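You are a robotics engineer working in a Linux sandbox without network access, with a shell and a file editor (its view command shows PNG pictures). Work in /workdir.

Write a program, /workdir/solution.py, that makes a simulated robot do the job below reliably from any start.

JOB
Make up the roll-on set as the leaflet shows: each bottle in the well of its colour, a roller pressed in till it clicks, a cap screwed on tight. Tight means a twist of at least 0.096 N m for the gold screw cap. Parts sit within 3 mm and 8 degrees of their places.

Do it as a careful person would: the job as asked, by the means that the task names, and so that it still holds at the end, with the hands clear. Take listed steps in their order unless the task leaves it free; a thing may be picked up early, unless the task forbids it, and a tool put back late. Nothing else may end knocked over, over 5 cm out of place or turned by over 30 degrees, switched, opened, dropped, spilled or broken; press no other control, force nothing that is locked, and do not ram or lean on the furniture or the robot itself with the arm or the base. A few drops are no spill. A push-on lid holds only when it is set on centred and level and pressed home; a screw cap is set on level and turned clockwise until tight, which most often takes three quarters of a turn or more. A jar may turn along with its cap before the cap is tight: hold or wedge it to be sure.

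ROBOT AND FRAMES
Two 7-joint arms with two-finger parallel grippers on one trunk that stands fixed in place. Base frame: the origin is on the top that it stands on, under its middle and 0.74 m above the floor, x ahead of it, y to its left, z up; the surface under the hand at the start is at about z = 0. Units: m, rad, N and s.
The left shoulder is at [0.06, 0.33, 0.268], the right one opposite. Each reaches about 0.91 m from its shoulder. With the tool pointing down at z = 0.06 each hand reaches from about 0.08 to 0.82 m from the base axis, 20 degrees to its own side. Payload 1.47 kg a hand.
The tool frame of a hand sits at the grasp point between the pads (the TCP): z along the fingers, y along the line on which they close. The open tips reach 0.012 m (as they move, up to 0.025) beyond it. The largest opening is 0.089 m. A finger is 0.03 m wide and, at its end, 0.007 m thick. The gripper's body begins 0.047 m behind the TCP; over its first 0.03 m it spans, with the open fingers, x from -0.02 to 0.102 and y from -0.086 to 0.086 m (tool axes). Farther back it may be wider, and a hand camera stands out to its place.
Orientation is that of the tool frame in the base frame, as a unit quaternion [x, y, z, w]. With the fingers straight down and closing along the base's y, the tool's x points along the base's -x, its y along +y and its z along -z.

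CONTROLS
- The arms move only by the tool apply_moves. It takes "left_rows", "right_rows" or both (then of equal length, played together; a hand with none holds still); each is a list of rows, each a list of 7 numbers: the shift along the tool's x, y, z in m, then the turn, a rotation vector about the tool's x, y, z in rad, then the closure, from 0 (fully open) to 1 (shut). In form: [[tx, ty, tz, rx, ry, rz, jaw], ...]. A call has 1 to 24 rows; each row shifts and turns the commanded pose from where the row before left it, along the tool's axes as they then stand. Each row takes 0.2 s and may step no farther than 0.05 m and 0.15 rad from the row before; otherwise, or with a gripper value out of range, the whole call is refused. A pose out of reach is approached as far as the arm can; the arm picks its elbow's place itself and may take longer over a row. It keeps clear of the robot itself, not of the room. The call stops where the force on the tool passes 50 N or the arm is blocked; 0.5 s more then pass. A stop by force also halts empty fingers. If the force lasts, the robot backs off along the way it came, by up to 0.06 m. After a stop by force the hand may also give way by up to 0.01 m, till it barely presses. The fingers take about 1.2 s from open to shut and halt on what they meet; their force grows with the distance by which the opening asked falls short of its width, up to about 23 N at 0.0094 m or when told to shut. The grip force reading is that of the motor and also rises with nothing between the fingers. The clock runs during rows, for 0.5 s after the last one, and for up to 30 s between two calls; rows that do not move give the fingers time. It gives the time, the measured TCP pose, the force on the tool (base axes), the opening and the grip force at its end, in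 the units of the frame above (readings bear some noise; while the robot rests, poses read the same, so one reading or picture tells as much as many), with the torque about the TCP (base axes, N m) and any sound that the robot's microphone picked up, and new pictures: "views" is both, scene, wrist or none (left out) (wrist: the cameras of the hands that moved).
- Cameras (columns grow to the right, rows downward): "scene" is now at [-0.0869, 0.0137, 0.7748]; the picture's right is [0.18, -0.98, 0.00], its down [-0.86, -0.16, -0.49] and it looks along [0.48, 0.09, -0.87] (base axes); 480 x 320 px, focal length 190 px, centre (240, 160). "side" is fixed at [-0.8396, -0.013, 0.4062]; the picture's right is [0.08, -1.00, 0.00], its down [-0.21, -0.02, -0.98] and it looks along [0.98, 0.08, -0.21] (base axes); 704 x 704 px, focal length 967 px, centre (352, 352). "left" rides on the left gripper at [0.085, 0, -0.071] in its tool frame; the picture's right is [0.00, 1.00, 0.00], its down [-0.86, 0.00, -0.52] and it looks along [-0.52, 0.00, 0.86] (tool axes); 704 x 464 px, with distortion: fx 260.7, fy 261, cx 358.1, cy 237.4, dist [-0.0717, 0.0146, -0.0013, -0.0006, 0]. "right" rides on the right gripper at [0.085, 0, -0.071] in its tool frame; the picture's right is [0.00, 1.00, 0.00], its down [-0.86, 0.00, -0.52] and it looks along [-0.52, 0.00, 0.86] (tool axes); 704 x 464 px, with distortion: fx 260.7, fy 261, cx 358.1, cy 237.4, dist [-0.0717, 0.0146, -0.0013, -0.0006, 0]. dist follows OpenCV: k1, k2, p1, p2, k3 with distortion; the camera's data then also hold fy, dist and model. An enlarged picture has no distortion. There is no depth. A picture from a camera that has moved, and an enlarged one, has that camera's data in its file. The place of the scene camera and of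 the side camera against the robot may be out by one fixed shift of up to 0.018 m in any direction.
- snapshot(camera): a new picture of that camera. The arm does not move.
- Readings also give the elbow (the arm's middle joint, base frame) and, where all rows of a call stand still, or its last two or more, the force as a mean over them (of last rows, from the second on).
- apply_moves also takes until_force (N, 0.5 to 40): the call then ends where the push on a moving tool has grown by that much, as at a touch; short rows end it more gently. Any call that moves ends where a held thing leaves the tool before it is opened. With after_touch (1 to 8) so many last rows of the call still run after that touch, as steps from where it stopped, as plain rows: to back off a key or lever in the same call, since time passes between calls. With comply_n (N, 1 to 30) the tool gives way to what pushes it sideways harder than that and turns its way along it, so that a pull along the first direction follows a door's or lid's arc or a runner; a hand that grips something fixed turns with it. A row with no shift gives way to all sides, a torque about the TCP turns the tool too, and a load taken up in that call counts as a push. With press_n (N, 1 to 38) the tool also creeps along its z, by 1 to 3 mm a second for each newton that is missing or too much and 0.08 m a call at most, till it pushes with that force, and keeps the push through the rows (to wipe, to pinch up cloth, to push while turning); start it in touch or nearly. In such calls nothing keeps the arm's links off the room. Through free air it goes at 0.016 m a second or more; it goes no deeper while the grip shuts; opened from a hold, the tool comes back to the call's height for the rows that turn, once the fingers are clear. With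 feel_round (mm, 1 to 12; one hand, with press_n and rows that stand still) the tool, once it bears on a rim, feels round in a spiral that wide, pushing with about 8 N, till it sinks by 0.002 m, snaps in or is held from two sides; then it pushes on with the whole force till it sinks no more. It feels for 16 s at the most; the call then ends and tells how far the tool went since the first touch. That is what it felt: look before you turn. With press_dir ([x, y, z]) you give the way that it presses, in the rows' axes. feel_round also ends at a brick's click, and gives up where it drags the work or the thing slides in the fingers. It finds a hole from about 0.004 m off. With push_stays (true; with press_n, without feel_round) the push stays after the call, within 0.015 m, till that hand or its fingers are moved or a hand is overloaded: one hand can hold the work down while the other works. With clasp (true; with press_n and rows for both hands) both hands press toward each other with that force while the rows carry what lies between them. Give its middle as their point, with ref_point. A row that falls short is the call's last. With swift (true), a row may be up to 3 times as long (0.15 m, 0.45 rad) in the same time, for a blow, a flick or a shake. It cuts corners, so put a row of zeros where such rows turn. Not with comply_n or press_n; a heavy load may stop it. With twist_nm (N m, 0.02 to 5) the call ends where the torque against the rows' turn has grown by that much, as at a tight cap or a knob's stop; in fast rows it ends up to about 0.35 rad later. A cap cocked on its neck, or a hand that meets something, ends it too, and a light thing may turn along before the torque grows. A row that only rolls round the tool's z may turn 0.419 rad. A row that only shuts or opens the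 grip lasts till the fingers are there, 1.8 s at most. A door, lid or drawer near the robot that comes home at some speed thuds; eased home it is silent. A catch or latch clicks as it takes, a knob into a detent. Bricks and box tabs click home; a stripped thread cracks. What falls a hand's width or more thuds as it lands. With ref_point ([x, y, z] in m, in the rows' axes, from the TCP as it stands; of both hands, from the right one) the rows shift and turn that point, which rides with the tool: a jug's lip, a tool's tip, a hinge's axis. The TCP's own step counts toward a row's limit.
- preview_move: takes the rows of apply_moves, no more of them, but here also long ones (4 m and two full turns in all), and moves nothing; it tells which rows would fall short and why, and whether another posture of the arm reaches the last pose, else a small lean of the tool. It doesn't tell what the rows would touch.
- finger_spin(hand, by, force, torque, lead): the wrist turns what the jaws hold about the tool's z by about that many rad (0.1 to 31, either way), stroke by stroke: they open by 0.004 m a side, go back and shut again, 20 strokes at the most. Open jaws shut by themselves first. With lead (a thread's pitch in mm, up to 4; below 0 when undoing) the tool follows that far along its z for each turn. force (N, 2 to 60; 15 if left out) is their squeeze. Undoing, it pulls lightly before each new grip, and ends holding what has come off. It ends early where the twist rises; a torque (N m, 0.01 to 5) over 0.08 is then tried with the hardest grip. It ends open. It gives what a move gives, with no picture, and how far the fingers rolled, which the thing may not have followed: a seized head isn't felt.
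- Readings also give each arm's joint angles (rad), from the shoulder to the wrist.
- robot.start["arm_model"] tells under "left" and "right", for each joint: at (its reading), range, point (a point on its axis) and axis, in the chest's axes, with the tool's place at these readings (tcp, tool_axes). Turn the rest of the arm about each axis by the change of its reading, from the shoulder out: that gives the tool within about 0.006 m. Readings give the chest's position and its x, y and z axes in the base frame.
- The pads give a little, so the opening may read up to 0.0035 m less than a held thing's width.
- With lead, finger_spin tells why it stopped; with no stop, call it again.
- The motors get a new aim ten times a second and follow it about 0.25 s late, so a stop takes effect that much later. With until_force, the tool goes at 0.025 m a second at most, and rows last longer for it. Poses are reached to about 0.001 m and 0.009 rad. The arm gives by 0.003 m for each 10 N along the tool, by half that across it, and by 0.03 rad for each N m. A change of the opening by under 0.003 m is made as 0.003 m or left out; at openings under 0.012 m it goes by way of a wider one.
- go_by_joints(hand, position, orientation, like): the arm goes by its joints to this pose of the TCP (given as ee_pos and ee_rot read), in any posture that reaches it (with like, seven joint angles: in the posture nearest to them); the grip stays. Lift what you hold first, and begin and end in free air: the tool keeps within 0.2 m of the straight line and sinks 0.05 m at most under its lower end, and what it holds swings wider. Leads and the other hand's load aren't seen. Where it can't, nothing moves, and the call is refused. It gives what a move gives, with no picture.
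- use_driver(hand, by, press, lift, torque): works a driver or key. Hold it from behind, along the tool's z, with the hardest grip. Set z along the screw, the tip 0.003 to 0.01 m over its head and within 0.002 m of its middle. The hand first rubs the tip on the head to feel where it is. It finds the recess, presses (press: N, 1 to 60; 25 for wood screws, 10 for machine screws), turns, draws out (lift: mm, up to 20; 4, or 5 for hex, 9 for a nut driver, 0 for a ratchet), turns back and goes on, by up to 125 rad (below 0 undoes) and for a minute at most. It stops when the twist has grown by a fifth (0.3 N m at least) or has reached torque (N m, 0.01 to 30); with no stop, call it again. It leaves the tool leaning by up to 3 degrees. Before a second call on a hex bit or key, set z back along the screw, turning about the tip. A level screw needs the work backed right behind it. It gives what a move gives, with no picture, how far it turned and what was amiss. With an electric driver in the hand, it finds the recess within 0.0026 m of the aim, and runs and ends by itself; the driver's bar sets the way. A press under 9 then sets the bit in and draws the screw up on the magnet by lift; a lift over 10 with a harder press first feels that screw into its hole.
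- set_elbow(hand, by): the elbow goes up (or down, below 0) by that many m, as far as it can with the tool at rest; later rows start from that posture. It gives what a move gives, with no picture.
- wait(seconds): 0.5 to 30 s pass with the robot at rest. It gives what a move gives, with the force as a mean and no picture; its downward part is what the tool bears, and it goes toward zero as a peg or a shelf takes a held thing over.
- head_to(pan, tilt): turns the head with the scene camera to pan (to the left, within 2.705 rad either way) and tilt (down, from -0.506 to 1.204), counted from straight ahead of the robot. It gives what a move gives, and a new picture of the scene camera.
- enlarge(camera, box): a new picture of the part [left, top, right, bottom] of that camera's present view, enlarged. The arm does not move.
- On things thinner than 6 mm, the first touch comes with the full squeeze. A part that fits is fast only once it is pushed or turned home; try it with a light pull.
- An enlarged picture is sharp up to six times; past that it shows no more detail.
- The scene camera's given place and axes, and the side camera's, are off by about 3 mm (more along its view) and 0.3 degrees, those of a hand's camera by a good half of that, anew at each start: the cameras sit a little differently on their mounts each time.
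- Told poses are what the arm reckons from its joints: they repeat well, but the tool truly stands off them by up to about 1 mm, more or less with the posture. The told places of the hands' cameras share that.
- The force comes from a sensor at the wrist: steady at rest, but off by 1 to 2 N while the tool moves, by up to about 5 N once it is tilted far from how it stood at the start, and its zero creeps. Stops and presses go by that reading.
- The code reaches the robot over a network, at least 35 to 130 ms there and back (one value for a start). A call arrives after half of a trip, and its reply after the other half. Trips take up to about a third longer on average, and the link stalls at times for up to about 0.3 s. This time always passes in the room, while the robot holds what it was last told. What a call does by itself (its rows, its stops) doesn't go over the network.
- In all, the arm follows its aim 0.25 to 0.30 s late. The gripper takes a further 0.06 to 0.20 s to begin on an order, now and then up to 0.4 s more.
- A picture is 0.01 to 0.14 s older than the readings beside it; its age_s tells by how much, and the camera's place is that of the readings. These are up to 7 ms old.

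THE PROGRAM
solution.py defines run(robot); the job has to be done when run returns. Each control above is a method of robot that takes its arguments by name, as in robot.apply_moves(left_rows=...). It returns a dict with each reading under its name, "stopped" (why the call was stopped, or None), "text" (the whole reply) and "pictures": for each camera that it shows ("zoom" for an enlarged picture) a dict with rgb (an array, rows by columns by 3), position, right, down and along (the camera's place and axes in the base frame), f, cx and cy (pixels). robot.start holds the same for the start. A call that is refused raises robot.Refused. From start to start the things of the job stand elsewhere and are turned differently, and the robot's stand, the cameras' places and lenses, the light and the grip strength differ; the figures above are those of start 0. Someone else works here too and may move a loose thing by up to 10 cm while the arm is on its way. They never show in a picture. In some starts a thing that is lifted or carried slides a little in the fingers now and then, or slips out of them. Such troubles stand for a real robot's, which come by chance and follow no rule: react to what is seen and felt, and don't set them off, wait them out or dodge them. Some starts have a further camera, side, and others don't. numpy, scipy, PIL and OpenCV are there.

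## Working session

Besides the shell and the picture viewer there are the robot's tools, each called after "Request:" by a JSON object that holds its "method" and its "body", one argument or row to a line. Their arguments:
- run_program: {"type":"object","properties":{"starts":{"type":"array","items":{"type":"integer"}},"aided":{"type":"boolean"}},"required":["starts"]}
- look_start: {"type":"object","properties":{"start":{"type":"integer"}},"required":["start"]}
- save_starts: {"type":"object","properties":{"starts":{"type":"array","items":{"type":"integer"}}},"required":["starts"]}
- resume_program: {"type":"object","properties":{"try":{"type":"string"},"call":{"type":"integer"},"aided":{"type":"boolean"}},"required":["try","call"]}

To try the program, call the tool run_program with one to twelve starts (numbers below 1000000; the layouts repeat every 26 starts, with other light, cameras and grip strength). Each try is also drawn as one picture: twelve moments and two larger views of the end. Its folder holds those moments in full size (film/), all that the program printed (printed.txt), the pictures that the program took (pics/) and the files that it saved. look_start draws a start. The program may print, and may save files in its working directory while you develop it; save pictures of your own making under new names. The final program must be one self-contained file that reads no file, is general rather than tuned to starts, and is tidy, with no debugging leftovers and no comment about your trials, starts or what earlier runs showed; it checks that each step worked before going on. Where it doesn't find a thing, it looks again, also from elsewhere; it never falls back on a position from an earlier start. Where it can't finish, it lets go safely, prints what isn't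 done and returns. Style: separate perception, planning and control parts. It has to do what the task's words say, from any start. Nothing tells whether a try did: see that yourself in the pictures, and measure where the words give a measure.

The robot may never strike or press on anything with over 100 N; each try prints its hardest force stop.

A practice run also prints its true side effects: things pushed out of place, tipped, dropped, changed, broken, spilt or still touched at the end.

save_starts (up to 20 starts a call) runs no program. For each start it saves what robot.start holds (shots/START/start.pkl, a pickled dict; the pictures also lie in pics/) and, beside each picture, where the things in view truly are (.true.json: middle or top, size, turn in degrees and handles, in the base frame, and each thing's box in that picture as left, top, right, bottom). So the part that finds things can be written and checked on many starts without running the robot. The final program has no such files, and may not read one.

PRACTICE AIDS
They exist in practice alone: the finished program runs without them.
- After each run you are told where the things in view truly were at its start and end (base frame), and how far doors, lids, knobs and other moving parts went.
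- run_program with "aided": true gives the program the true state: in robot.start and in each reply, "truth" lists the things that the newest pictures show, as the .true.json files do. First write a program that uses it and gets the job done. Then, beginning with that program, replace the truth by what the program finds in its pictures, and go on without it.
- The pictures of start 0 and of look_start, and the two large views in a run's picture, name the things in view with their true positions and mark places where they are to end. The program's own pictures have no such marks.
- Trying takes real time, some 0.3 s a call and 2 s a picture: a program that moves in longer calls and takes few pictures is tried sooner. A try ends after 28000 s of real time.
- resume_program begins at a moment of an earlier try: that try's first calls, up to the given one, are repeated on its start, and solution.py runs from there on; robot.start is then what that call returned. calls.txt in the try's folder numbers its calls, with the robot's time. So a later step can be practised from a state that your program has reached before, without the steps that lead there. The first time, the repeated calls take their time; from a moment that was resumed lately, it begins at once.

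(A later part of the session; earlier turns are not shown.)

```bash
cd /workdir; cat dev/src/10_geometry.py dev/src/20_models.py dev/src/30_view.py
```

```text
"""Make up the roll-on set: bottles into their wells, rollers pressed in, caps screwed tight.

The file has five parts:
  GEOMETRY    poses, convex solids and the shapes of the things
  PERCEPTION  finding things in pictures by colour and outline
  PLANNING    arm kinematics, clearances, paths, grasps and hand-to-hand passes
  CONTROL     the robot's calls
  JOB         the leaflet's steps, each with its checks and its ways to recover

Lengths are in metres; poses are 4 x 4 matrices in the base frame.
"""
import contextlib
import functools
import itertools
from dataclasses import dataclass, field, replace

import cv2
import numpy as np
from scipy.spatial import ConvexHull
from scipy.spatial.transform import Rotation

# ======================================================================================
# GEOMETRY
# ======================================================================================

MM = 1e-3
DEG = np.pi / 180
X, Y, Z = np.eye(3)


def norm(v):
    return np.linalg.norm(v, axis=-1)


def unit(v):
    v = np.asarray(v, float)
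    return v / np.maximum(norm(v), 1e-12)[..., None]


def pose(position=(0, 0, 0), rotation=np.eye(3)):
    matrix = np.eye(4)
    matrix[:3, :3], matrix[:3, 3] = rotation, position
    return matrix


def turn(axis, angle):
    return Rotation.from_rotvec(np.multiply(axis, angle)).as_matrix()


def frame(z, toward_x):
    """The rotation with this z axis whose x axis points as near to `toward_x` as it can."""
    z = unit(z)
    x = unit(toward_x - z * np.dot(toward_x, z))
    return np.column_stack([x, np.cross(z, x), z])


def heading(angle):
    return np.array([np.cos(angle), np.sin(angle), 0.0])


def inverse(matrix):
    return pose(-matrix[:3, :3].T @ matrix[:3, 3], matrix[:3, :3].T)


def to_world(matrix, points):
    return np.asarray(points) @ matrix[:3, :3].T + matrix[:3, 3]


def to_local(matrix, points):
    return (np.asarray(points) - matrix[:3, 3]) @ matrix[:3, :3]


def shifted(matrix, offset):
    return pose(matrix[:3, 3] + offset, matrix[:3, :3])


def angle_between(a, b):
    return np.arccos(np.clip(np.dot(unit(a), unit(b)), -1, 1))


def rotation_between(a, b):
    """The rotation vector, in the axes of pose `a`, that turns it like pose `b`."""
    return Rotation.from_matrix(a[:3, :3].T @ b[:3, :3]).as_rotvec()


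def between(a, b, share):
    position = a[:3, 3] + share * (b[:3, 3] - a[:3, 3])
    return pose(position, a[:3, :3] @ turn(rotation_between(a, b), share))


class Solid:
    """A rigid shape: a union of convex pieces, each given by its corner points."""

    def __init__(self, *pieces):
        hulls = [ConvexHull(piece) for piece in pieces]
        self.pieces = [hull.points[hull.vertices] for hull in hulls]
        self.planes = [np.unique(hull.equations.round(6), axis=0) for hull in hulls]
        self.corners = np.vstack(self.pieces)
        self.low, self.high = self.corners.min(0), self.corners.max(0)

    def distance(self, points):
        """Signed distance of points from the solid; far out, that from its bounding box."""
        beyond = np.maximum(self.low - points, points - self.high)
        distance = norm(np.maximum(beyond, 0)) + np.minimum(beyond.max(-1), 0)
        near = distance < 0.4 * (self.high - self.low).max()
        if near.any() and (len(self.planes) > 1 or len(self.planes[0]) > 6):
            by_piece = [(points[near] @ p[:, :3].T + p[:, 3]).max(-1) for p in self.planes]
            distance[near] = np.maximum(distance[near], np.min(by_piece, axis=0))
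        return distance


@dataclass(eq=False)
class Body:
    """A solid at a pose."""
    name: str
    solid: Solid
    pose: np.ndarray

    @property
    def centre(self):
        return self.pose[:3, 3]

    @property
    def axis(self):
        return self.pose[:3, 2]

    def distance(self, points):
        return self.solid.distance(to_local(self.pose, points))


def block(x, y, z):
    """Corners of a box that spans these ranges, given in mm."""
    return np.array(list(itertools.product(x, y, z)), float) * MM


def lathe(*profile, sides=32):
    """Corners of a body turned about z from (radius, height) pairs, given in mm."""
    angles = np.arange(sides) * 2 * np.pi / sides
    return np.array([(r * np.cos(a), r * np.sin(a), z) for r, z in profile for a in angles]) * MM


def square(*profile):
    """Corners of a square body from (half width, height) pairs, given in mm."""
    return np.vstack([block((-h, h), (-h, h), (z,)) for h, z in profile])


# --- The parts. Each has its origin at its middle and its z axis toward its top. ---

BOTTLE = Solid(square((14.1, -33), (14.1, 18.2), (11.8, 21.3)), lathe((9.2, 21), (9.2, 32.5), (8.7, 33)))
ROLLER_SHELL = Solid(lathe((4.6, -12), (5.65, -10.3), (5.65, -3)), lathe((9, -3), (9, -1.4)),
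                     lathe((7.1, -1.4), (7.1, 7), (6, 8.1)))
ROLLER = Solid(*ROLLER_SHELL.pieces, lathe(*[(5 * np.cos(a), 7 + 5 * np.sin(a)) for a in np.linspace(0.2, 1.5, 5)]))
FLANGE_UNDERSIDE = -3 * MM
CAP = Solid(lathe((12.5, -16), (13, -15.5), (13, 15.2), (12.2, 16)))


@dataclass(frozen=True, eq=False)
class Kind:
    """A kind of part.

    `shell` is the portion that shows its colour, and `rests` are the tilts at which it can lie or stand.
    The hand that fits it holds it from the top down to the height `upper`; a hand that passes it on
    holds it from the bottom up to `lower`. `widths` are those of its upper, lower and widest portion.
    """
    name: str
    solid: Solid
    shell: Solid
    rests: tuple
    round: bool
    upper: float
    lower: float
    widths: tuple

    @property
    def length(self):
        return 2 * self.solid.high[2]


BOTTLES = Kind("bottle", BOTTLE, BOTTLE, (0, 90 * DEG), False, 2 * MM, -3 * MM, (0.028, 0.028, 0.028))
ROLLERS = Kind("roller", ROLLER, ROLLER_SHELL, (0, 100.5 * DEG, 180 * DEG), True, -1 * MM, -4.3 * MM, (0.014, 0.011, 0.018))
CAPS = Kind("cap", CAP, CAP, (0, 90 * DEG, 180 * DEG), True, -1 * MM, -4.5 * MM, (0.026, 0.026, 0.026))
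OIL_COLOURS = ("red", "green", "blue", "purple")
KIND_OF_COLOUR = {**dict.fromkeys(OIL_COLOURS, BOTTLES), "pale": ROLLERS, "gold": CAPS}


class Part(Body):
    """A part of the set. Its colour tells its kind; `flat` says that it rests on a level surface."""

    def __init__(self, colour, at, flat=False):
        self.colour, self.kind, self.flat = colour, KIND_OF_COLOUR[colour], flat
        super().__init__(f"{colour} {self.kind.name}", self.kind.solid, at)


# --- The board, in its own frame: origin on the table, x along the wells, y to the front. ---

BOARD_TOP = 0.009
RACK_TOP = 0.021
STAND_TOP = 0.039
WELL_PITCH = 0.064
WELL_FLOOR = 0.019
ROLLER_HOME = 0.036
CAP_LOOSE = 0.044
CAP_HOME = 0.038
THREAD_PITCH = 0.003
WELL_OFFSETS = WELL_PITCH * np.array([-1.5, -0.5, 0.5, 1.5])
WELL_FRAME = Solid(square((22.75, -0.05), (22.75, 0.05)))
FURNITURE = {
    "table": Solid(block((-600, 605), (-400, 445), (-100, 0))),
    "board": Solid(block((-360, 360), (-75, 75), (-20, 9))),
    "stand": Solid(block((-135, 135), (-38, 38), (0, 39))),
    "near rack": Solid(block((-270, -170), (23, 57), (0, 21))),
    "far rack": Solid(block((170, 270), (23, 57), (0, 21))),
    "back wall": Solid(block((-2000, 2000), (-600, -345), (-100, 2000))),
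    "shelf": Solid(block((-1000, 600), (-400, -110), (730, 1200))),
    "shelf brackets": Solid(block((-1000, 600), (-400, -290), (650, 1200))),
    "headroom": Solid(block((-2000, 2000), (-2000, 2000), (760, 1200))),
    "chair": Solid(block((-1100, -620), (-400, -280), (-700, 230))),
    "end wall": Solid(block((602, 800), (-2000, 2000), (-100, 2000))),
}

# --- The leaflet on its easel: origin at the middle of its foot, y to the front. ---

LEAFLET_FOOT = Solid(np.vstack([block((-210, 210), (0,), (0, 2)), block((-210, 210), (-57,), (100,))]))
LEAFLET = Solid(np.vstack([block((-210, 210), (4, -193), (0, 2)), block((-210, 210), (-148, -152), (265,))]))
UNSEEN = Solid(block((150, 1500), (-1500, 1500), (-100, 268)))

# --- The robot's own fixed parts; the mast turns with the head. ---

MAST = Solid(lathe((50, 0), (50, 47), (43, 90), sides=12), block((-100, 70), (-31, 31), (88, 118)),
             np.vstack([block((-19, 19), (-19, 19), (110,)), block((-145, -100), (-22, 22), (760,))]))
ARM_FOOT = Solid(lathe((65, 0), (65, 10), sides=12), lathe((50, 0), (50, 160), (62, 230), (62, 330), sides=12))
ARM_GUARD = Solid(lathe((69, 0), (69, 160), sides=24) + 0.016 * X)  # the robot keeps its hands out of this

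# --- The gripper, in the tool frame. ---

FULL_OPENING = 0.0888
FINGER_HALF_WIDTH = 0.015
CAMERA_MOUNT = pose((0.085, 0, -0.071), frame([-0.5177, 0, 0.8556], Y))


def tip_reach(opening):
    """How far the fingertips stand beyond the TCP: the fingers swing on links."""
    return np.sqrt(0.0535 ** 2 - ((opening - 0.0179) / 2) ** 2) - 0.028


def finger_plate(inner, outer, half_width, end):
    """Corners of a finger's plate with its rounded end, in mm from the pad's face and from the tip."""
    arc = [(half_width - 3.4 * (1 - np.cos(a)), end - 3.4 * (1 - np.sin(a))) for a in np.linspace(0, np.pi / 2, 5)]
    return np.array([(side * x, y, z) for x, z in arc + [(half_width, -36)] for side in (-1, 1) for y in (inner, outer)]) * MM


def fingers(opening):
    """The two fingers at this opening: pad, plate and backing bar of each."""
    one = [finger_plate(0.3, 2.5, 14.55, -1.6), finger_plate(2.5, 7.55, 15, 0), block((-7, 7), (7.55, 14.5), (-45, -9.2))]
    return Solid(*[(piece + (0, opening / 2, tip_reach(opening))) * (1, side, 1) for side in (-1, 1) for piece in one])


# ======================================================================================
# PERCEPTION
# ======================================================================================

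# A pixel has a colour where all of its margins are positive. After white balance, warm is
# log(red / green), yellow is log(green / blue), and light is log(green / the picture's usual green).
COLOUR_MARGINS = {
    "red": lambda warm, yellow, light: (warm - 0.58, 0.55 * warm - yellow + 0.05, yellow + 0.25, light + warm + 0.6),
    "green": lambda warm, yellow, light: (-warm - 0.22, yellow - 0.05, light + 1.4),
    "blue": lambda warm, yellow, light: (-yellow - 0.3, -warm + 0.02, light - yellow + 0.9),
    "purple": lambda warm, yellow, light: (-yellow - 0.25, warm - 0.1, light - yellow + 0.9),
    "gold": lambda warm, yellow, light: (yellow - 1.3 * warm - 0.2, warm + 0.12, light + 0.2 + yellow),
    "pale": lambda warm, yellow, light: (0.105 - warm, warm + 0.12, 0.19 - np.abs(yellow), light + 0.2),
    "black": lambda warm, yellow, light: (-0.35 - light - 1.5 * warm,),
}
# Shaded and slanted faces take on the wood's hue. They count where they join a patch of the plain colour.
FAINT_MARGINS = {
    "red": lambda warm, yellow, light: (warm - 0.45 * yellow - 0.27, warm - 0.25, yellow + 0.25),
    "green": lambda warm, yellow, light: (0.4 * yellow - 0.08 - warm, 0.03 - warm, yellow - 0.03),
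    "blue": lambda warm, yellow, light: (-yellow - 0.06, 0.25 - warm),
    "purple": lambda warm, yellow, light: (warm - yellow - 0.2, 0.05 - yellow, 0.1 - yellow - 0.4 * warm, warm),
    "pale": lambda warm, yellow, light: (0.35 - warm - yellow, 0.09 - warm + 0.4 * yellow, yellow + 0.1, light + 0.55),
}


@dataclass
class Camera:
    """What is known of a hand's camera: the colour of white in it, and how far it sits off its told place."""
    white: np.ndarray = field(default_factory=lambda: np.array([189.0, 170.0, 148.0]))
    offset: np.ndarray = field(default_factory=lambda: np.zeros(3))


class View:
    """A picture without lens distortion, with the place it was taken from.

    An outline is lost where one of the `screens` is before it or one of the like-coloured `backdrops` is behind it.
    """

    def __init__(self, picture, camera):
        self.f, self.middle = picture["f"], np.array([picture["cx"], picture["cy"]]) - 0.5
        self.rgb = np.ascontiguousarray(picture["rgb"])
        if picture.get("dist") is not None:
            told, plain = (np.array([[self.f, 0, self.middle[0]], [0, fy, self.middle[1]], [0, 0, 1]])
                           for fy in (picture["fy"], self.f))
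            self.rgb = cv2.undistort(self.rgb, told, np.array(picture["dist"], float), None, plain)
        axes = Rotation.from_matrix(np.column_stack([picture["right"], picture["down"], picture["along"]]))
        self.tool = pose(picture["position"], axes.as_matrix()) @ inverse(CAMERA_MOUNT)
        self.pose = self.tool @ shifted(CAMERA_MOUNT, camera.offset)
        self.white, self.size = camera.white, np.array(self.rgb.shape[1::-1])
        self.masks, self.screens, self.backdrops = {}, [], []

    @property
    def eye(self):
        return self.pose[:3, 3]

    def project(self, points):
        local = to_local(self.pose, points)
        return self.middle + self.f * local[..., :2] / np.maximum(local[..., 2:], 0.01)

    def pixel_size(self, point):
        return max(to_local(self.pose, point)[2], 0.01) / self.f

    def on_level(self, pixels, height):
        """Where the rays through these pixels meet a level plane."""
        rays = (np.asarray(pixels, float) - self.middle) / self.f @ self.pose[:3, :2].T + self.pose[:3, 2]
        return self.eye + rays * (height - self.eye[2]) / np.minimum(rays[..., 2:], -1e-3)

    def shows(self, pixels, border=0):
        return ((pixels >= border) & (pixels <= self.size - 1 - border)).all(-1)

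    def unscreened(self, points):
        rays = np.linspace(0, 0.08, 30)[:, None, None] * unit(self.eye - points)
        clear = np.ones(len(points), bool)
        for bodies, along in ((self.screens, points + rays), (self.backdrops, points - rays)):
            for body in bodies:
                clear &= body.distance(along).min(0) > -0.2 * MM
        return clear

    def logs(self):
        """The logarithms of the smoothed, white-balanced picture."""
        smooth = cv2.GaussianBlur(self.rgb.astype(np.float32), (0, 0), 1.0 if self.f > 400 else 0.6)
        return np.log(smooth / self.white.astype(np.float32) + 0.012)

    def mask(self, colour):
        """The patches of a colour, with their holes filled."""
        if colour not in self.masks:
            red, green, blue = cv2.split(self.logs())
            wood = (red - green)[::4, ::4] > 0.12
            usual = np.median(green[::4, ::4][wood]) if wood.mean() > 0.05 else -0.8
            hues = red - green, green - blue, green - usual
            mask = (np.min(COLOUR_MARGINS[colour](*hues), axis=0) > 0).astype(np.uint8)
            if colour in FAINT_MARGINS and self.f > 400:
                _, labels = cv2.connectedComponents(mask | (np.min(FAINT_MARGINS[colour](*hues), axis=0) > 0))
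                plain = np.bincount(labels.ravel(), mask.ravel()) > 0.3 * np.bincount(labels.ravel())
                mask |= plain[labels]
            if self.f > 400:
                mask = cv2.morphologyEx(cv2.medianBlur(mask, 3), cv2.MORPH_CLOSE, np.ones((3, 3)))
            patches = cv2.findContours(mask, cv2.RETR_EXTERNAL, cv2.CHAIN_APPROX_SIMPLE)[0]
            filled = [patch for patch in patches if colour != "pale" or cv2.contourArea(patch) < 0.1 * mask.size]
            self.masks[colour] = cv2.drawContours(mask, filled, -1, 255, cv2.FILLED) | mask * 255
        return self.masks[colour]

    def covered(self, bodies, margin=0):
        """The pixels that these bodies cover, widened by a margin in pixels."""
        mask = np.zeros(self.rgb.shape[:2], np.uint8)
        for body in bodies:
            for piece in body.solid.pieces:
                points = to_world(body.pose, piece)
                if to_local(self.pose, points)[:, 2].max() > 0.01:
                    cv2.fillConvexPoly(mask, cv2.convexHull(self.project(points).round().astype(np.int32)), 1)
        return cv2.dilate(mask, np.ones((2 * margin + 1,) * 2)) > 0


def sample(image, pixels):
    return cv2.remap(image, pixels.astype(np.float32), None, cv2.INTER_LINEAR, borderMode=cv2.BORDER_REPLICATE)


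def outline(view, solid, at, count=70):
    """Points on a solid's outline in a view, with their pixels and outward normals."""
    polygons = []
    for piece in solid.pieces:
        points = to_world(at, piece)
        pixels = view.project(points)
        ring = cv2.convexHull(pixels.astype(np.float32), returnPoints=False)[:, 0]
        ring = np.append(ring, ring[0])
        edges = np.diff(pixels[ring], axis=0)
        lengths = np.maximum(norm(edges), 1e-9)
        polygons.append((points[ring], pixels[ring[:-1]], edges[:, ::-1] * (1, -1) / lengths[:, None], lengths))
    spacing = max(polygon[3].sum() for polygon in polygons) / count
    found = []
    for i, (corners, _, normals, lengths) in enumerate(polygons):
        ends = np.cumsum(lengths)
        along = np.arange(spacing / 2, ends[-1], spacing)
        edge = np.searchsorted(ends, along)
        points = corners[edge + 1] + ((ends[edge] - along) / lengths[edge])[:, None] * (corners[edge] - corners[edge + 1])
        pixels, outside = view.project(points), np.ones(len(points), bool)
        for _, starts, others, _ in polygons[:i] + polygons[i + 1:]:
            outside &= (pixels @ others.T - (starts * others).sum(1)).max(1) > 0.1 * spacing
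        found.append((points[outside], pixels[outside], normals[edge[outside]]))
    return [np.vstack(column) for column in zip(*found)]


def nearest_edges(mask, pixels, normals, reach):
    """Along each normal, how far out the mask ends, and how cleanly; `reach` is in pixels."""
    steps, width = 10, 3
    spacing = max(reach / steps, 0.8)
    offsets = (np.arange(-steps - width, steps + width) + 0.5) * spacing
    profiles = sample(mask, pixels[:, None] + offsets[:, None] * normals[:, None]) / 255
    sums = np.hstack([np.zeros((len(pixels), 1)), np.cumsum(profiles, axis=1)])
    inside, outside = sums[:, width:-width] - sums[:, :-2 * width], sums[:, 2 * width:] - sums[:, width:-width]
    places = np.arange(-steps, steps + 1)
    best = np.argmax((inside - outside) * np.exp(-0.5 * (places / steps) ** 2), axis=1)
    inside, outside = (side[np.arange(len(pixels)), best] for side in (inside, outside))
    return (places[best] + inside + outside - width) * spacing, np.maximum(inside - outside, 0) / width


@dataclass
class Fit:
    """A fitted pose, and in each view the share of its visible outline that lies on edges of the mask."""
    pose: np.ndarray
    shares: list

    @property
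    def share(self):
        return float(np.mean(self.shares))


def fit(sightings, guess, spread, reaches, axes=np.eye(3)):
    """Move a pose until outlines match the masks.

    Each sighting is (view, colour, solid). `spread` is how far the pose may be from the guess, as
    three shifts and three turns along `axes`; `reaches` is how far each round looks for edges.
    Each view may be off sideways as a whole, the more the farther away it is, and its mask may be a
    little too wide or too narrow.
    """
    at, slips, slack = guess, np.zeros((len(sightings), 3)), []
    for view, _, _ in sightings:
        sideways = 0.15 * MM + 0.003 * abs(norm(view.eye - guess[:3, 3]) - 0.12)
        slack += [sideways, sideways, view.pixel_size(guess[:3, 3])]
    stiffness = np.r_[spread, slack] ** -2.0
    for reach in reaches:
        strain = np.r_[(at[:3, 3] - guess[:3, 3]) @ axes, guess[:3, :3] @ rotation_between(guess, at) @ axes, slips.ravel()]
        matrix, pull, shares = np.diag(stiffness), -stiffness * strain, []
        for i, (view, colour, solid) in enumerate(sightings):
            size = view.pixel_size(at[:3, 3])
            points, pixels, normals = outline(view, solid, at)
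            pixels = pixels + (slips[i, :2] + slips[i, 2] * normals) / size
            misses, clarity = nearest_edges(view.mask(colour), pixels, normals, reach / size)
            misses = misses * size
            tolerance = max(0.35 * reach, 0.8 * size)
            seen = view.shows(pixels, 2) & view.unscreened(points)
            weights = seen * clarity ** 2 / (1 + (misses / tolerance) ** 2) ** 2
            matches = seen * (clarity > 0.5) * np.exp(-0.5 * (misses / (1.5 * tolerance)) ** 2)
            shares.append(matches.sum() / max(seen.sum(), (0.3 if view.screens else 0.8) * len(seen)))
            across = np.column_stack([normals, -(normals * (pixels - view.middle)).sum(1) / view.f]) @ view.pose[:3, :3].T
            slopes = np.zeros((len(points), len(stiffness)))
            slopes[:, :6] = np.hstack([across @ axes, np.cross(points - at[:3, 3], across) @ axes])
            slopes[:, 6 + 3 * i:9 + 3 * i] = np.column_stack([normals, np.ones(len(normals))])
            weights = weights * 12 / len(points) / (0.1 * reach + 0.3 * size) ** 2
            matrix += slopes.T * weights @ slopes
            pull += slopes.T * weights @ misses
        step = np.linalg.solve(matrix, pull)
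        at = pose(at[:3, 3] + axes @ step[:3], turn(axes @ step[3:6], 1) @ at[:3, :3])
        slips += step[6:].reshape(-1, 3)
    return Fit(at, shares)


def spread(shift, turning):
    """How far a pose may move: three shifts in mm and three turns in degrees."""
    return np.r_[np.broadcast_to(shift, 3) * MM, np.broadcast_to(turning, 3) * DEG]


ROUGH = np.array([12, 10, 7, 5, 3]) * MM
FINE = np.array([5, 3, 2, 1.5, 1.2, 1.2]) * MM


def patches(view, colour, hidden=None):
    """The pixels of each patch of a colour."""
    mask = view.mask(colour) if hidden is None else view.mask(colour) * ~hidden
    _, labels, stats, _ = cv2.connectedComponentsWithStats(mask)
    return [np.argwhere(labels == label)[:, ::-1] for label in np.flatnonzero(stats[1:, cv2.CC_STAT_AREA] > 20) + 1]


def facing_area(view, point, pixels):
    """The area, square to the line of sight at a point, that so many pixels cover."""
    local = to_local(view.pose, point)
    return pixels * (local[2] / view.f) ** 2 * local[2] / norm(local)
```

```bash
cd /workdir; cat dev/src/32_find.py dev/src/34_parts.py dev/src/36_scene.py
```

```text
def well_frame(offset):
    return Solid(WELL_FRAME.corners + (offset, 0, 0))


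def find_stand(view):
    """The board's pose and each colour's offset along it, from the row of four coloured well frames."""
    spots = []
    for colour in OIL_COLOURS:
        found = [(view.on_level(patch.mean(0), STAND_TOP), len(patch)) for patch in patches(view, colour)]
        sized = [(facing_area(view, point, area), point) for point, area in found]
        sized = sorted((pair for pair in sized if 0.0006 < pair[0] < 0.003), key=lambda pair: -pair[0])
        spots.append([point for _, point in sized[:5]])
    best, least = None, 0.006
    for row in itertools.product(*spots):
        row = np.array(row)
        middle = row.mean(0)
        along = np.linalg.svd(row - middle)[2][0]
        along = along if np.cross(Z, along) @ middle < 0 else -along
        offsets = WELL_OFFSETS[np.argsort(np.argsort(row @ along))]
        miss = norm(middle + np.outer(offsets, along) - row).max()
        if miss < least:
            best, least = (pose(middle * (1, 1, 0), frame(Z, along)), dict(zip(OIL_COLOURS, offsets))), miss
    return best


def refine_stand(views, board, wells, close=False):
    """The board's pose from its well frames; a close view also tells how its height and level stand to the arm."""
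    sightings = [(view, colour, well_frame(offset)) for view in views for colour, offset in wells.items()]
    freedom = spread((10, 10, 1.5), (0.25, 0.25, 5)) if close else spread((30, 30, 0.01), (0.01, 0.01, 10))
    found = fit(sightings, shifted(board, STAND_TOP * Z), freedom, np.r_[ROUGH, FINE[:5 if close else 2]])
    return Fit(found.pose @ pose(-STAND_TOP * Z), found.shares)


def white_of(view, board):
    """The colour of the stand's white marble in a view."""
    rim = [(u, v, STAND_TOP) for u in np.linspace(-0.13, 0.13, 60) for v in (-0.033, -0.029, 0.029, 0.033)]
    pixels = view.project(to_world(board, rim))
    colours = sample(view.rgb, pixels[view.shows(pixels)][None])[0].astype(float)
    return np.median(colours[colours.sum(1) >= np.median(colours.sum(1))], axis=0)


def find_leaflet(views, board):
    """The leaflet, from where its pale sheet ends against the wood behind the board."""
    foot = np.array([(x, 0, 0) for x in np.linspace(-0.2, 0.2, 21)])
    sides = np.array([(x, -0.57 * z, z) for x in (-0.21, 0.21) for z in np.linspace(0.01, 0.08, 6)])
    inward = np.vstack([np.tile((0, -0.004, 0.007), (len(foot), 1)), -0.008 * np.sign(sides[:, :1]) * X])
    edge = np.vstack([foot, sides])
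    grid = np.array(list(itertools.product(np.arange(-0.2, 0.2, 0.008), np.arange(-0.3, -0.07, 0.006), [0])))
    best, most = None, 0
    for yaw in np.arange(-20, 21, 2) * DEG:
        scores = np.zeros(len(grid))
        for view, side in itertools.product(views, (1, -1)):
            pixels = view.project(to_world(board, grid[:, None] + (edge + side * inward) @ turn(Z, yaw).T))
            scores += side * (sample(view.mask("pale"), pixels) * view.shows(pixels)).mean(1)
        if scores.max() > most:
            best, most = board @ pose(grid[scores.argmax()], turn(Z, yaw)), scores.max()
    if best is None:
        return None
    found = fit([(view, "pale", LEAFLET_FOOT) for view in views], best, spread((30, 30, 0.01), (0.01, 0.01, 10)), np.r_[ROUGH, FINE[:2]])
    return Body("leaflet", LEAFLET, found.pose) if max(found.shares) > 0.15 else None


def camera_offset(view, opening):
    """How far the camera sits from its told place, judged by where it shows the fingertips."""
    found = fit([(view, "black", fingers(opening))], view.tool, spread(10, 0.01), np.r_[ROUGH[2:], FINE], view.tool[:3, :3])
    return -to_local(view.tool, found.pose[:3, 3]), found.share


GOOD_SHARE = 0.6


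def spots(view, colour, board, known):
    """The pixel of each patch on the table that could be a part of this colour and is none of the known bodies."""
    kind, found = KIND_OF_COLOUR[colour], []
    marble = [Body("stand", FURNITURE["stand"], board)] if kind is ROLLERS else []
    hidden = view.covered(known + marble, margin=2)
    if kind is not BOTTLES:
        hidden |= cv2.dilate(np.max([view.mask(oil) for oil in OIL_COLOURS], axis=0), np.ones((5, 5))) > 0
    for patch in patches(view, colour, hidden):
        middle = patch.mean(0)
        point = view.on_level(middle, 0.02)
        size = facing_area(view, point, len(patch)) / (kind.widths[2] * kind.length)
        if FURNITURE["table"].distance(to_local(board, point[None]))[0] > 0.021 or not 0.25 < size < 4:
            continue
        if kind is BOTTLES or size < 1.6:
            found.append(middle)
        else:
            along = (patch - middle) @ np.linalg.eigh(np.cov(patch.T))[1][:, 1]
            found += [patch[side * along > 0].mean(0) for side in (-1, 1)]
    return found


def resting_height(kind, rotation):
    return -(kind.solid.corners @ rotation[2]).min()


def resting_rotations(kind):
    """Ways in which a part can stand or lie, spaced closely enough for a fit to reach those between."""
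    for tilt in kind.rests:
        if abs(np.sin(tilt)) > 0.1:
            yaws = np.arange(0, 180 if kind is CAPS else 360, 45)
        else:
            yaws = (0,) if kind.round else (0, 30, 60)
        yield from (turn(Z, yaw * DEG) @ turn(Y, tilt) for yaw in yaws)


def loose_spread(kind, shift, turning):
    """The spread of a pose along the part's own axes; a round part need not turn about its axis."""
    return spread(shift, (turning, turning, 0.01 if kind.round else turning))


def look_alikes(kind, at):
    """Poses whose outline may pass for that of the given one."""
    level = frame(at[:3, 2], X + 0.1 * Z if abs(at[2, 2]) > 0.9 else Z)[:, 1]
    yield from (pose(at[:3, 3], turn(level, angle * DEG) @ at[:3, :3]) for angle in (-25, 25))
    if kind is BOTTLES:
        yield at @ pose(rotation=turn(Z, 45 * DEG))
        yield at @ pose((0, 0, -0.011), turn(X, np.pi))
    if kind is ROLLERS:
        yield at @ pose((0, 0, -0.004), turn(X, np.pi))


def improved(kind, sightings, found):
    """The best fit among a given one and those that start from its look-alikes."""
    for _ in range(3):
        others = [fit(sightings, at, loose_spread(kind, 8, 20), np.r_[ROUGH[2:4], FINE], at[:3, :3])
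                  for at in look_alikes(kind, found.pose)]
        best = max(others, key=lambda other: other.share)
        if best.share < found.share + 0.015:
            break
        found = best
    return found


def identify(colour, view, pixel, views, board):
    """The part that makes a patch at a pixel of one view, and how well it fits the views that show its place."""
    kind, place = KIND_OF_COLOUR[colour], view.on_level(pixel, 0.02)
    views = [other for other in views if other.shows(other.project(place), 0.02 / other.pixel_size(place))]
    sightings = [(other, colour, kind.shell) for other in views]
    if not sightings:
        return None, 0
    fits, levels = [], [BOARD_TOP / 2]
    if FURNITURE["stand"].distance(to_local(board, view.on_level([pixel], STAND_TOP + 0.01)))[0] < 0.015:
        levels += [WELL_FLOOR, STAND_TOP]
    for level, rotation in itertools.product(levels, resting_rotations(kind)):
        guess = pose(view.on_level(pixel, resting_height(kind, rotation) + level), rotation)
        fits.append(fit(sightings, guess, spread((20, 20, 6), (15, 15, 40)), ROUGH))
    fits = [fit(sightings, rough.pose, loose_spread(kind, 6, 20), FINE, rough.pose[:3, :3])
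            for rough in sorted(fits, key=lambda rough: -rough.share)[:4]]
    best = max(fits, key=lambda found: found.share)
    best = improved(kind, sightings, best) if best.share > 0.35 else best
    if best.share < GOOD_SHARE and max(best.shares) < GOOD_SHARE + 0.15:
        return None, 0
    return right_way_round(at_rest(Part(colour, best.pose), sightings, best.share, board), views), best.share


def at_rest(part, sightings, share, board):
    """The part laid flat on the surface under it, if the views agree with that; else as it is."""
    kind, tilt = part.kind, angle_between(part.axis, Z)
    rest = min(kind.rests, key=lambda rest: abs(rest - tilt))
    standing = abs(np.sin(rest)) < 0.1
    axis = np.cos(rest) * Z + np.sin(rest) * unit(part.axis * (1, 1, 0))
    rotation = frame(axis, part.pose[:3, 0] if standing else Z)
    under = to_local(board, part.centre * (1, 1, 0))[None]
    level = max(solid.high[2] for name, solid in FURNITURE.items() if name == "table" or solid.distance(under)[0] < 1e-6)
    height = level + resting_height(kind, rotation)
    racked = kind is ROLLERS and rest == 0 and level == RACK_TOP
    if racked:
        height = level - FLANGE_UNDERSIDE
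    if abs(rest - tilt) > (15 if standing else 7) * DEG or abs(height - part.centre[2]) > 6 * MM:
        return part
    found = fit(sightings, pose((*part.centre[:2], height), rotation), flat_spread(3), FINE)
    return Part(part.colour, found.pose, flat=True) if racked or found.share > share - (0.12 if standing else 0.05) else part


def flat_spread(shift):
    return spread((shift, shift, 0.3), (0.3, 0.3, 10))


def right_way_round(part, views, doubt=0.0):
    """Caps and standing rollers have much the same outline from both ends: turn them as their ends show."""
    evidence = mouth_evidence if part.kind is CAPS else ball_evidence if part.kind is ROLLERS else None
    if evidence and sum(evidence(view, part.pose) for view in views) < -doubt:
        return Part(part.colour, part.pose @ pose(rotation=turn(X, np.pi)), part.flat)
    return part


def end_rings(view, at, height, radii):
    """Pixels of rings on the end of a part that faces the camera, and how squarely its top faces it."""
    toward = unit(to_local(at, view.eye))[2]
    rings = [[r * heading(a) + np.sign(toward) * height * Z for a in np.arange(40) * 9 * DEG] for r in radii]
    return view.project(to_world(at, rings)), toward


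def ball_evidence(view, roller):
    """How much a view speaks for a standing roller's glinting ball being where its pose has it (below 0: against)."""
    pixels, toward = end_rings(view, roller, 11 * MM, np.array([0.8, 1.8, 2.8]) * MM)
    if abs(roller[2, 2]) < 0.9 or not view.shows(pixels).all() or (sample(view.mask("pale"), pixels) > 0).mean() < 0.7:
        return 0.0
    contrast = np.ptp(np.percentile(sample(view.logs(), pixels).mean(-1), (20, 80)))
    return toward * abs(toward) * np.clip(np.log(contrast / 0.15 + 1e-3), -1, 1)


def mouth_evidence(view, cap):
    """How much a view speaks for the cap's open end being where its pose has it (below 0: against)."""
    pixels, toward = end_rings(view, cap, CAP.high[2], (8 * MM, 11 * MM))
    if not view.shows(pixels).all() or (sample(view.mask("gold"), pixels[1:]) > 0).mean() < 0.7:
        return 0.0
    inner, rim = sample(view.logs(), pixels)
    contrast = np.percentile(norm(inner - rim), 60)
    return -toward * abs(toward) * np.clip(np.log(contrast / 0.45 + 1e-3), -1, 1)


def refit(part, view):
    """The part as a close view shows it, or None if it is not where it was."""
    freedom = flat_spread(3) if part.flat else spread((2.5, 2.5, 2), 4)
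    found = fit([(view, part.colour, part.kind.shell)], part.pose, freedom, FINE)
    if found.share < GOOD_SHARE or norm(found.pose[:3, 3] - part.centre) > 5 * MM:
        return None
    return Part(part.colour, found.pose, part.flat)


def fit_held(part, tool, views, freedom):
    """A part that a tool holds, as far as the views show it. It may have swung, or slid down or toward the fingertips."""
    sightings = [(view, part.colour, part.kind.shell) for view in views]
    down, along = tool[:3, 1] * tool[2, 1] - Z, tool[:3, 2]
    small = [slide * down for slide in np.array([0, 4, 8]) * MM]
    large = [slide * way for slide in np.arange(0.006, 0.4 * part.kind.length, 0.005) for way in (down, along)]
    for slides, most in ((small, 0.45), (large, GOOD_SHARE)):
        best = None
        for slide in slides:
            found = fit(sightings, shifted(part.pose, slide), freedom, np.r_[ROUGH[2:], FINE], tool[:3, :3])
            if min(found.shares) > most:
                best, most = Part(part.colour, found.pose), min(found.shares) + 0.06
        if best:
            return best
    return part


def clash(part, other):
    """Whether two findings cannot both be true: they share a place, or are bottles of one colour."""
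    return other.distance(part.centre[None])[0] < 0.003 or part.kind is BOTTLES and part.colour == other.colour


def find_parts(colours, stations, board, known):
    """The parts of these colours; each station is a wide view and the enlarged views taken with it."""
    shares = {}
    for colour, (wide, _), _ in itertools.product(colours, stations, range(2)):
        for pixel in spots(wide, colour, board, known + list(shares)):
            place = wide.on_level(pixel, 0.02)
            views = [min(zooms, key=lambda zoom: norm(zoom.project(place) - zoom.size / 2)) for _, zooms in stations if zooms]
            part, share = identify(colour, wide, pixel, views, board)
            rivals = [other for other in known + list(shares) if part and isinstance(other, Part) and clash(part, other)]
            if part and all(other.colour == colour and shares.get(other, 1) < share for other in rivals):
                shares = {other: its_share for other, its_share in shares.items() if other not in rivals} | {part: share}
    return list(shares)


class Scene:
    """What is known of the table: the furniture, the loose parts and how many parts are fitted in each well."""

    def __init__(self, arms, head_pan):
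        self.usual_pan = self.pan = head_pan
        self.mast = Body("mast", MAST, pose(rotation=turn(Z, head_pan)))
        self.robot_bodies = [self.mast] + [arm.foot for arm in arms]
        self.board, self.wells = None, {}
        self.leaflet = Body("unseen things", UNSEEN, np.eye(4))
        self.loose = []
        self.stacks = dict.fromkeys(OIL_COLOURS, 0)

    def turn_mast(self, pan):
        self.pan, self.mast.pose = pan, pose(rotation=turn(Z, pan))

    def furniture(self):
        if self.board is None:
            return [self.leaflet, *self.robot_bodies]
        return [Body(name, solid, self.board) for name, solid in FURNITURE.items()] + [self.leaflet, *self.robot_bodies]

    def fitted(self):
        return [Part(colour, self.well(oil) @ pose(height * Z)) for oil, count in self.stacks.items()
                for colour, height in ((oil, 0), ("pale", ROLLER_HOME), ("gold", CAP_HOME))[:count]]

    def bodies(self, but=None):
        return self.furniture() + self.fitted() + [part for part in self.loose if part is not but]

    def known(self):
        """The bodies that stay put and whose colours could be taken for those of a loose part."""
        frames = [Body("well frame", well_frame(offset), shifted(self.board, STAND_TOP * Z)) for offset in self.wells.values()]
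        return frames + [self.leaflet, *self.robot_bodies, *self.fitted()]

    def backdrops(self, colour):
        """The large bodies against which a part of this colour does not stand out."""
        return [self.leaflet, Body("stand", FURNITURE["stand"], self.board)] if colour == "pale" else []

    def well(self, colour):
        """The pose of a bottle that stands in the well of a colour."""
        return self.board @ pose((self.wells[colour], 0, WELL_FLOOR + BOTTLES.length / 2))
```

```bash
cd /workdir; cat dev/src/40_arm.py
```

```text
# ======================================================================================
# PLANNING
# ======================================================================================

def about(axis, angles):
    """Rotations about y (axis 1) or z (axis 2), one for each angle."""
    angles = np.asarray(angles, float)
    i, j = (axis + 1) % 3, (axis + 2) % 3
    matrices = np.zeros(angles.shape + (3, 3))
    matrices[..., axis, axis] = 1
    matrices[..., i, i] = matrices[..., j, j] = np.cos(angles)
    matrices[..., j, i] = np.sin(angles)
    matrices[..., i, j] = -np.sin(angles)
    return matrices


def wrapped(angles):
    return (angles + np.pi) % (2 * np.pi) - np.pi


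class Arm:
    """Kinematics of one arm, whose joints turn about z, y, z, y, z, y, z when it stands upright."""

    LIMIT_MARGIN = np.array([0.2, 0.2, 0.2, 0.07, 0.2, 0.15, 0.12])
    LINK_RADII = np.array([0.095, 0.06, 0.065, 0.082, 0.06, 0.052, 0.052, 0.058, 0.048, 0.042])
    CORNER_RADII = LINK_RADII + 0.017 * (np.arange(10) == 7)  # the wrist's motor housing juts out at its ends

    def __init__(self, model, chest):
        points, axes = np.array(model["point"]) + chest, unit(model["axis"])
        upright, tool = np.eye(4), pose(np.array(model["tcp"]) + chest, np.array(model["tool_axes"]).T)
        joints, self.signs = [], np.ones(7)
        for i, reading in enumerate(model["at"]):
            point, axis = to_world(upright, points[i]), upright[:3, :3] @ axes[i]
            joints.append(point)
            self.signs[i] = np.sign(axis[2 - i % 2])
            back = turn(axis, -reading)
            upright = pose(point - back @ point, back) @ upright
        tool = upright @ tool
        self.shoulder = joints[1]
        self.upper, self.fore, self.last = joints[3] - joints[1], joints[5] - joints[3], tool[:3, 3] - joints[5]
        self.tool_axes = np.round(tool[:3, :3])
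        self.low = np.array(model["range"])[:, 0] + self.LIMIT_MARGIN
        self.high = np.array(model["range"])[:, 1] - self.LIMIT_MARGIN
        self.foot = Body("arm foot", ARM_FOOT, pose(self.shoulder * (1, 1, 0)))
        self.guard = Body("arm guard", ARM_GUARD, self.foot.pose)

    def forward(self, postures):
        """Tool poses, and the centres of the spheres that cover the links, for joint angles."""
        q = np.atleast_2d(postures) * self.signs
        upper = about(2, q[:, 0]) @ about(1, q[:, 1]) @ about(2, q[:, 2])
        fore = upper @ about(1, q[:, 3])
        last = fore @ about(2, q[:, 4]) @ about(1, q[:, 5])
        elbow = self.shoulder + upper @ self.upper
        wrist = elbow + fore @ self.fore
        tools = np.tile(np.eye(4), (len(q), 1, 1))
        tools[:, :3, :3] = last @ about(2, q[:, 6]) @ self.tool_axes
        tools[:, :3, 3] = wrist + last @ self.last
        links = [self.shoulder + upper @ (self.upper * share) for share in ((0, 0, 0), (0, 0, 0.38), (0.4, 0, 0.68))]
        links += [elbow] + [wrist - fore @ (self.fore * (0, 0, share)) for share in (0.72, 0.48, 0.24, 0)]
        links += [wrist + last @ (self.last * share) for share in ((0.9, 0, 0.03), (1, 0, 0.26))]
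        return tools, np.stack(links, axis=1)

    def tool(self, posture):
        return self.forward(posture)[0][0]

    def postures(self, tool, step=0.04):
        """All postures that reach a tool pose, sampled along the last joint's range."""
        q7 = np.arange(-np.pi, np.pi, step)
        last = tool[:3, :3] @ self.tool_axes.T @ about(2, -q7)
        span = tool[:3, 3] - last @ self.last - self.shoulder
        lengths = norm(self.upper), norm(self.fore)
        bend = (norm(span) ** 2 - lengths[0] ** 2 - lengths[1] ** 2) / (2 * lengths[0] * lengths[1])
        straight = np.arctan2(self.upper[0], self.upper[2]) - np.arctan2(self.fore[0], self.fore[2])
        q4 = straight + np.arccos(np.clip(bend, -1, 1))
        in_fore = about(1, -q4) @ self.upper + self.fore
        in_last = np.einsum("nji,nj->ni", last, span)
        lean = in_fore[:, 2] / np.hypot(in_last[:, 0], in_last[:, 2])
        solvable = (np.abs(bend) < 0.97) & (np.abs(lean) < 1)
        found = []
        for wrist_side in (-1, 1):
            q6 = wrapped(wrist_side * np.arccos(np.clip(lean, -1, 1)) - np.arctan2(in_last[:, 0], in_last[:, 2]))
            turned = np.einsum("nij,nj->ni", about(1, q6), in_last)
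            q5 = np.arctan2(in_fore[:, 1], in_fore[:, 0]) - np.arctan2(turned[:, 1], turned[:, 0])
            upper = last @ about(1, -q6) @ about(2, -q5) @ about(1, -q4)
            for side in (-1, 1):
                q1 = np.arctan2(side * upper[:, 1, 2], side * upper[:, 0, 2])
                q2 = side * np.arccos(np.clip(upper[:, 2, 2], -1, 1))
                q3 = np.arctan2(side * upper[:, 2, 1], -side * upper[:, 2, 0])
                found.append(np.column_stack([q1, q2, q3, q4, wrapped(q5), q6, q7])[solvable])
        found = np.vstack(found) * self.signs
        return found[((found > self.low) & (found < self.high)).all(1)]

    def follow(self, posture, tool):
        """The posture that the arm slides into when its tool moves a short way to this pose."""
        posture = np.array(posture, float)
        for _ in range(6):
            tools = self.forward(np.vstack([posture, posture + 1e-4 * np.eye(7)]))[0]
            turns = Rotation.from_matrix(tool[:3, :3] @ tools[:, :3, :3].transpose(0, 2, 1)).as_rotvec()
            misses = np.hstack([tool[:3, 3] - tools[:, :3, 3], 0.3 * turns])
            slope = (misses[0] - misses[1:]).T / 1e-4
            posture += slope.T @ np.linalg.solve(slope @ slope.T + 1e-4 * np.eye(6), misses[0])
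        in_range = (posture > self.low - 0.7 * self.LIMIT_MARGIN) & (posture < self.high + 0.7 * self.LIMIT_MARGIN)
        return posture if in_range.all() and norm(misses[0]) < MM else None


ARM_BERTH = 0.03
SELF_BERTH = 0.018
ELBOW_LIMIT = -0.105


def awkwardness(postures):
    """How far postures are from the plain one with the elbow up and the wrist unturned."""
    q = np.abs(postures)
    return 0.8 * q[..., 2] ** 2 + 0.12 * q[..., 4] ** 2 + 0.3 * np.maximum(q[..., 1] - 0.9, 0) ** 2


def travel(start, postures):
    """A measure of the time and the sweep that it takes to go from one posture to others."""
    change = np.abs(postures - start)
    return 0.4 * change.max(-1) + 0.12 * change[..., :6].sum(-1)


def hand_spheres(opening, fine=False):
    """Spheres (x, y, z, radius) that cover the gripper; `fine` gives the fingers as surface points."""
    half, tip = opening / 2 / MM, tip_reach(opening) / MM
    spheres = [(0, y, z, r) for y in (-28, 0, 28) for z, r in ((-68, 25), (-95, 30))]
    spheres += [(x, y, -58, 13) for x in (-10, 10) for y in (-38, 38)]
    spheres += [(0, -12, -132, 38), (0, 12, -132, 38), (-38, 0, -86, 22), (-38, 0, -105, 22),
                (89, 0, -79, 22), (62, 0, -100, 13)]
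    joint, knuckle = np.array([0, half + 11, tip - 45, 15]), np.array([0, half + 43 - half ** 2 / 200, tip - 65 - 0.36 * half, 11])
    finger = [joint, (joint + knuckle) / 2, knuckle]
    if fine:
        finger += [(x, half + y, tip - z, 0) for x in np.linspace(-15, 15, 7) for y in (0, 7.5)
                   for z in ((0 if abs(x) < 15 else 2), 6, 12, 19, 27, 36)]
        finger += [(x, half + 10.5, tip - z, 4.5) for x in (-3.5, 3.5) for z in (12, 18, 25, 32)]
    else:
        finger += [(x, half + 4, tip - z, 10) for x in (-8, 8) for z in (7, 24)]
    spheres += [(x, side * y, z, r) for x, y, z, r in finger for side in (-1, 1)]
    return np.array(spheres) * MM


def cover(body):
    """Spheres (x, y, z, radius) that cover a part."""
    radius, half_length = norm(body.solid.corners[:, :2]).max(), body.solid.high[2]
    heights = np.linspace(-1, 1, 3) * (half_length - 0.6 * radius)
    return np.column_stack([to_world(body.pose, np.outer(heights, Z)), np.full(3, 1.1 * radius)])


def placed(tools, spheres):
    """Centres of the tool's spheres for each tool pose."""
    return spheres[:, :3] @ tools[:, :3, :3].transpose(0, 2, 1) + tools[:, None, :3, 3]


def gaps_to(bodies, centres, radii, horizon=0.06):
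    """For each row of spheres, its least distance from the bodies, up to the horizon."""
    gaps = np.full(len(centres), horizon)
    if not len(centres):
        return gaps
    low, high = centres.min((0, 1)), centres.max((0, 1))
    middle, extent = (low + high)[None] / 2, norm(high - low) / 2 + np.max(radii) + horizon
    for body in bodies:
        if body.distance(middle)[0] < extent:
            gaps = np.minimum(gaps, (body.distance(centres) - radii).min(-1))
    return gaps


def gaps_between(centres, radii, others, other_radii):
    """For each row of spheres, its least distance from the other spheres."""
    squared = (centres ** 2).sum(-1)[..., None] + (others ** 2).sum(-1)[..., None, :]
    distances = np.sqrt(np.maximum(squared - 2 * centres @ np.swapaxes(others, -1, -2), 0))
    return (distances - radii[:, None] - other_radii).min((1, 2))


class Space:
    """The room that one arm has, with the things about it and the other arm at rest."""

    def __init__(self, arm, spheres, bodies, robot_bodies, other):
        self.arm, self.spheres, self.bodies, self.robot_bodies, self.other = arm, spheres, bodies, robot_bodies, other

    def occupied(self, posture, wide=0.0):
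        """Centres and radii of the spheres that cover the arm and its hand, with a `wide` berth round the links."""
        tools, links = self.arm.forward(posture)
        return np.vstack([links[0], placed(tools, self.spheres)[0]]), np.r_[Arm.LINK_RADII + wide, self.spheres[:, 3]]

    def gaps(self, postures, with_hand=True, sliding=False):
        """The clearance of each posture; without the hand, only the hand's to the robot counts.

        The arm goes by its joints only with a wide berth to the robot's own parts; it may slide closer.
        """
        tools, links = self.arm.forward(postures)
        hand, hand_radii, link_radii = placed(tools, self.spheres), self.spheres[:, 3], Arm.LINK_RADII
        outer, outer_radii = np.hstack([links[:, 6:], hand]), np.r_[link_radii[6:], hand_radii]
        berth = 0 if sliding else SELF_BERTH
        gaps = [gaps_to(self.bodies, links[:, 2:], Arm.CORNER_RADII[2:]),
                gaps_to([self.arm.foot] if sliding else self.robot_bodies, outer, outer_radii, 0.08) - berth,
                gaps_between(hand, hand_radii, links[:, :6], link_radii[:6]) - berth,
                gaps_between(links, link_radii, *self.other),
                links[:, 3, 0] - ELBOW_LIMIT]
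        if with_hand:
            gaps += [gaps_to(self.bodies, hand, hand_radii), gaps_between(hand, hand_radii, *self.other)]
        return np.min(gaps, axis=0)

    def best_posture(self, tool, start, margin=0.012, then=()):
        """The cheapest clear posture for a tool pose from which the tool can go on straight to `then`."""
        postures = self.arm.postures(tool)
        if not len(postures):
            return None, np.inf
        costs = awkwardness(postures) + travel(start, postures)
        order = np.argsort(costs)[:160]
        postures, gaps = postures[order], self.gaps(postures[order], with_hand=False)
        costs = np.where(gaps > margin, costs[order] + 30 * np.maximum(0.04 - gaps, 0), np.inf)
        for i in np.argsort(costs)[:24:4]:
            if np.isfinite(costs[i]) and all(self.leads_to(postures[i], goal, margin) for goal in then):
                return postures[i], costs[i]
        return None, np.inf

    def leads_to(self, posture, tool, margin):
        end = self.arm.follow(posture, tool)
        return end is not None and self.gaps(end, with_hand=False, sliding=True)[0] > margin / 2

    def advance(self, a, b, margin):
        """The farthest posture on the even way from a to b that is reached clear of things, or None.

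        Both a and b count as clear; where one of them has less room than the margin, the way may too.
        """
        postures = np.linspace(a, b, int(np.abs(b - a).max() / 0.03) + 3)
        tips, gaps = self.arm.forward(postures)[0][:, :3, 3], self.gaps(postures)
        leaving, arriving = (np.minimum(gaps[end] + 0.1 * norm(tips - tips[end]), margin) for end in (0, -1))
        if (gaps >= np.minimum(leaving, arriving) - 0.002).all():
            return b
        good = np.flatnonzero(np.cumprod(gaps >= leaving - 0.002) * (gaps >= leaving))
        return postures[good[-2]] if len(good) > 4 else None

    def grow(self, tree, target, margin):
        """Add to a tree of ways the one that comes nearest to a posture, and return it."""
        way = tree[np.argmin(travel(np.array([way[-1] for way in tree]), target))]
        end = self.advance(way[-1], target, margin)
        if end is not None:
            tree.append(way + [end])
            return tree[-1]
        return None

    def path(self, start, goal, margin, seed=0):
        """Postures to pass from the start to the goal, found by growing a tree from each end; or None."""
        random, trees = np.random.default_rng(seed), ([[start]], [[goal]])
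        raised = (self.arm.follow(q, shifted(self.arm.tool(q), rise * Z)) for rise in (0.05, 0.12) for q in (start, goal))
        drawn = (np.clip(start + random.random(7) * (goal - start) + random.normal(0, 0.25 + i / 500, 7), self.arm.low, self.arm.high)
                 for i in range(500))
        for i, target in enumerate(itertools.chain([goal], raised, drawn)):
            if i and (target is None or self.gaps(target)[0] < margin):
                continue
            first = (i + 1) % 2 if i else 0
            way = self.grow(trees[first], target, margin)
            other = way and self.grow(trees[1 - first], way[-1], margin)
            if other and other[-1] is way[-1]:
                return self.smoothed((way + other[-2::-1])[::1 - 2 * first], margin)
        return None

    def smoothed(self, postures, margin):
        kept = [0]
        while kept[-1] < len(postures) - 1:
            i = kept[-1]
            kept.append(next(j for j in range(len(postures) - 1, i, -1)
                             if j == i + 1 or self.advance(postures[i], postures[j], margin) is postures[j]))
        return [postures[i] for i in kept]

    def legs(self, a, b, loaded):
        """The even way from a to b, cut into legs that the robot takes as they are planned.

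        An empty hand has to keep near the straight way. A loaded one is led along it, so the two must nearly agree.
        """
        tools = self.arm.forward(np.linspace(a, b, 13))[0]
        straight = np.array([between(tools[0], tools[-1], share) for share in np.linspace(0, 1, len(tools))])
        if loaded:
            short = np.abs(b - a).max() < 1 and norm(placed(tools, self.spheres) - placed(straight, self.spheres)).max() < 0.01
        else:
            tips = tools[:, :3, 3]
            short = norm(tips - straight[:, :3, 3]).max() < 0.15 and tips[[0, -1], 2].min() - tips[:, 2].min() < 0.035
        return [b] if short else self.legs(a, (a + b) / 2, loaded) + self.legs((a + b) / 2, b, loaded)
```

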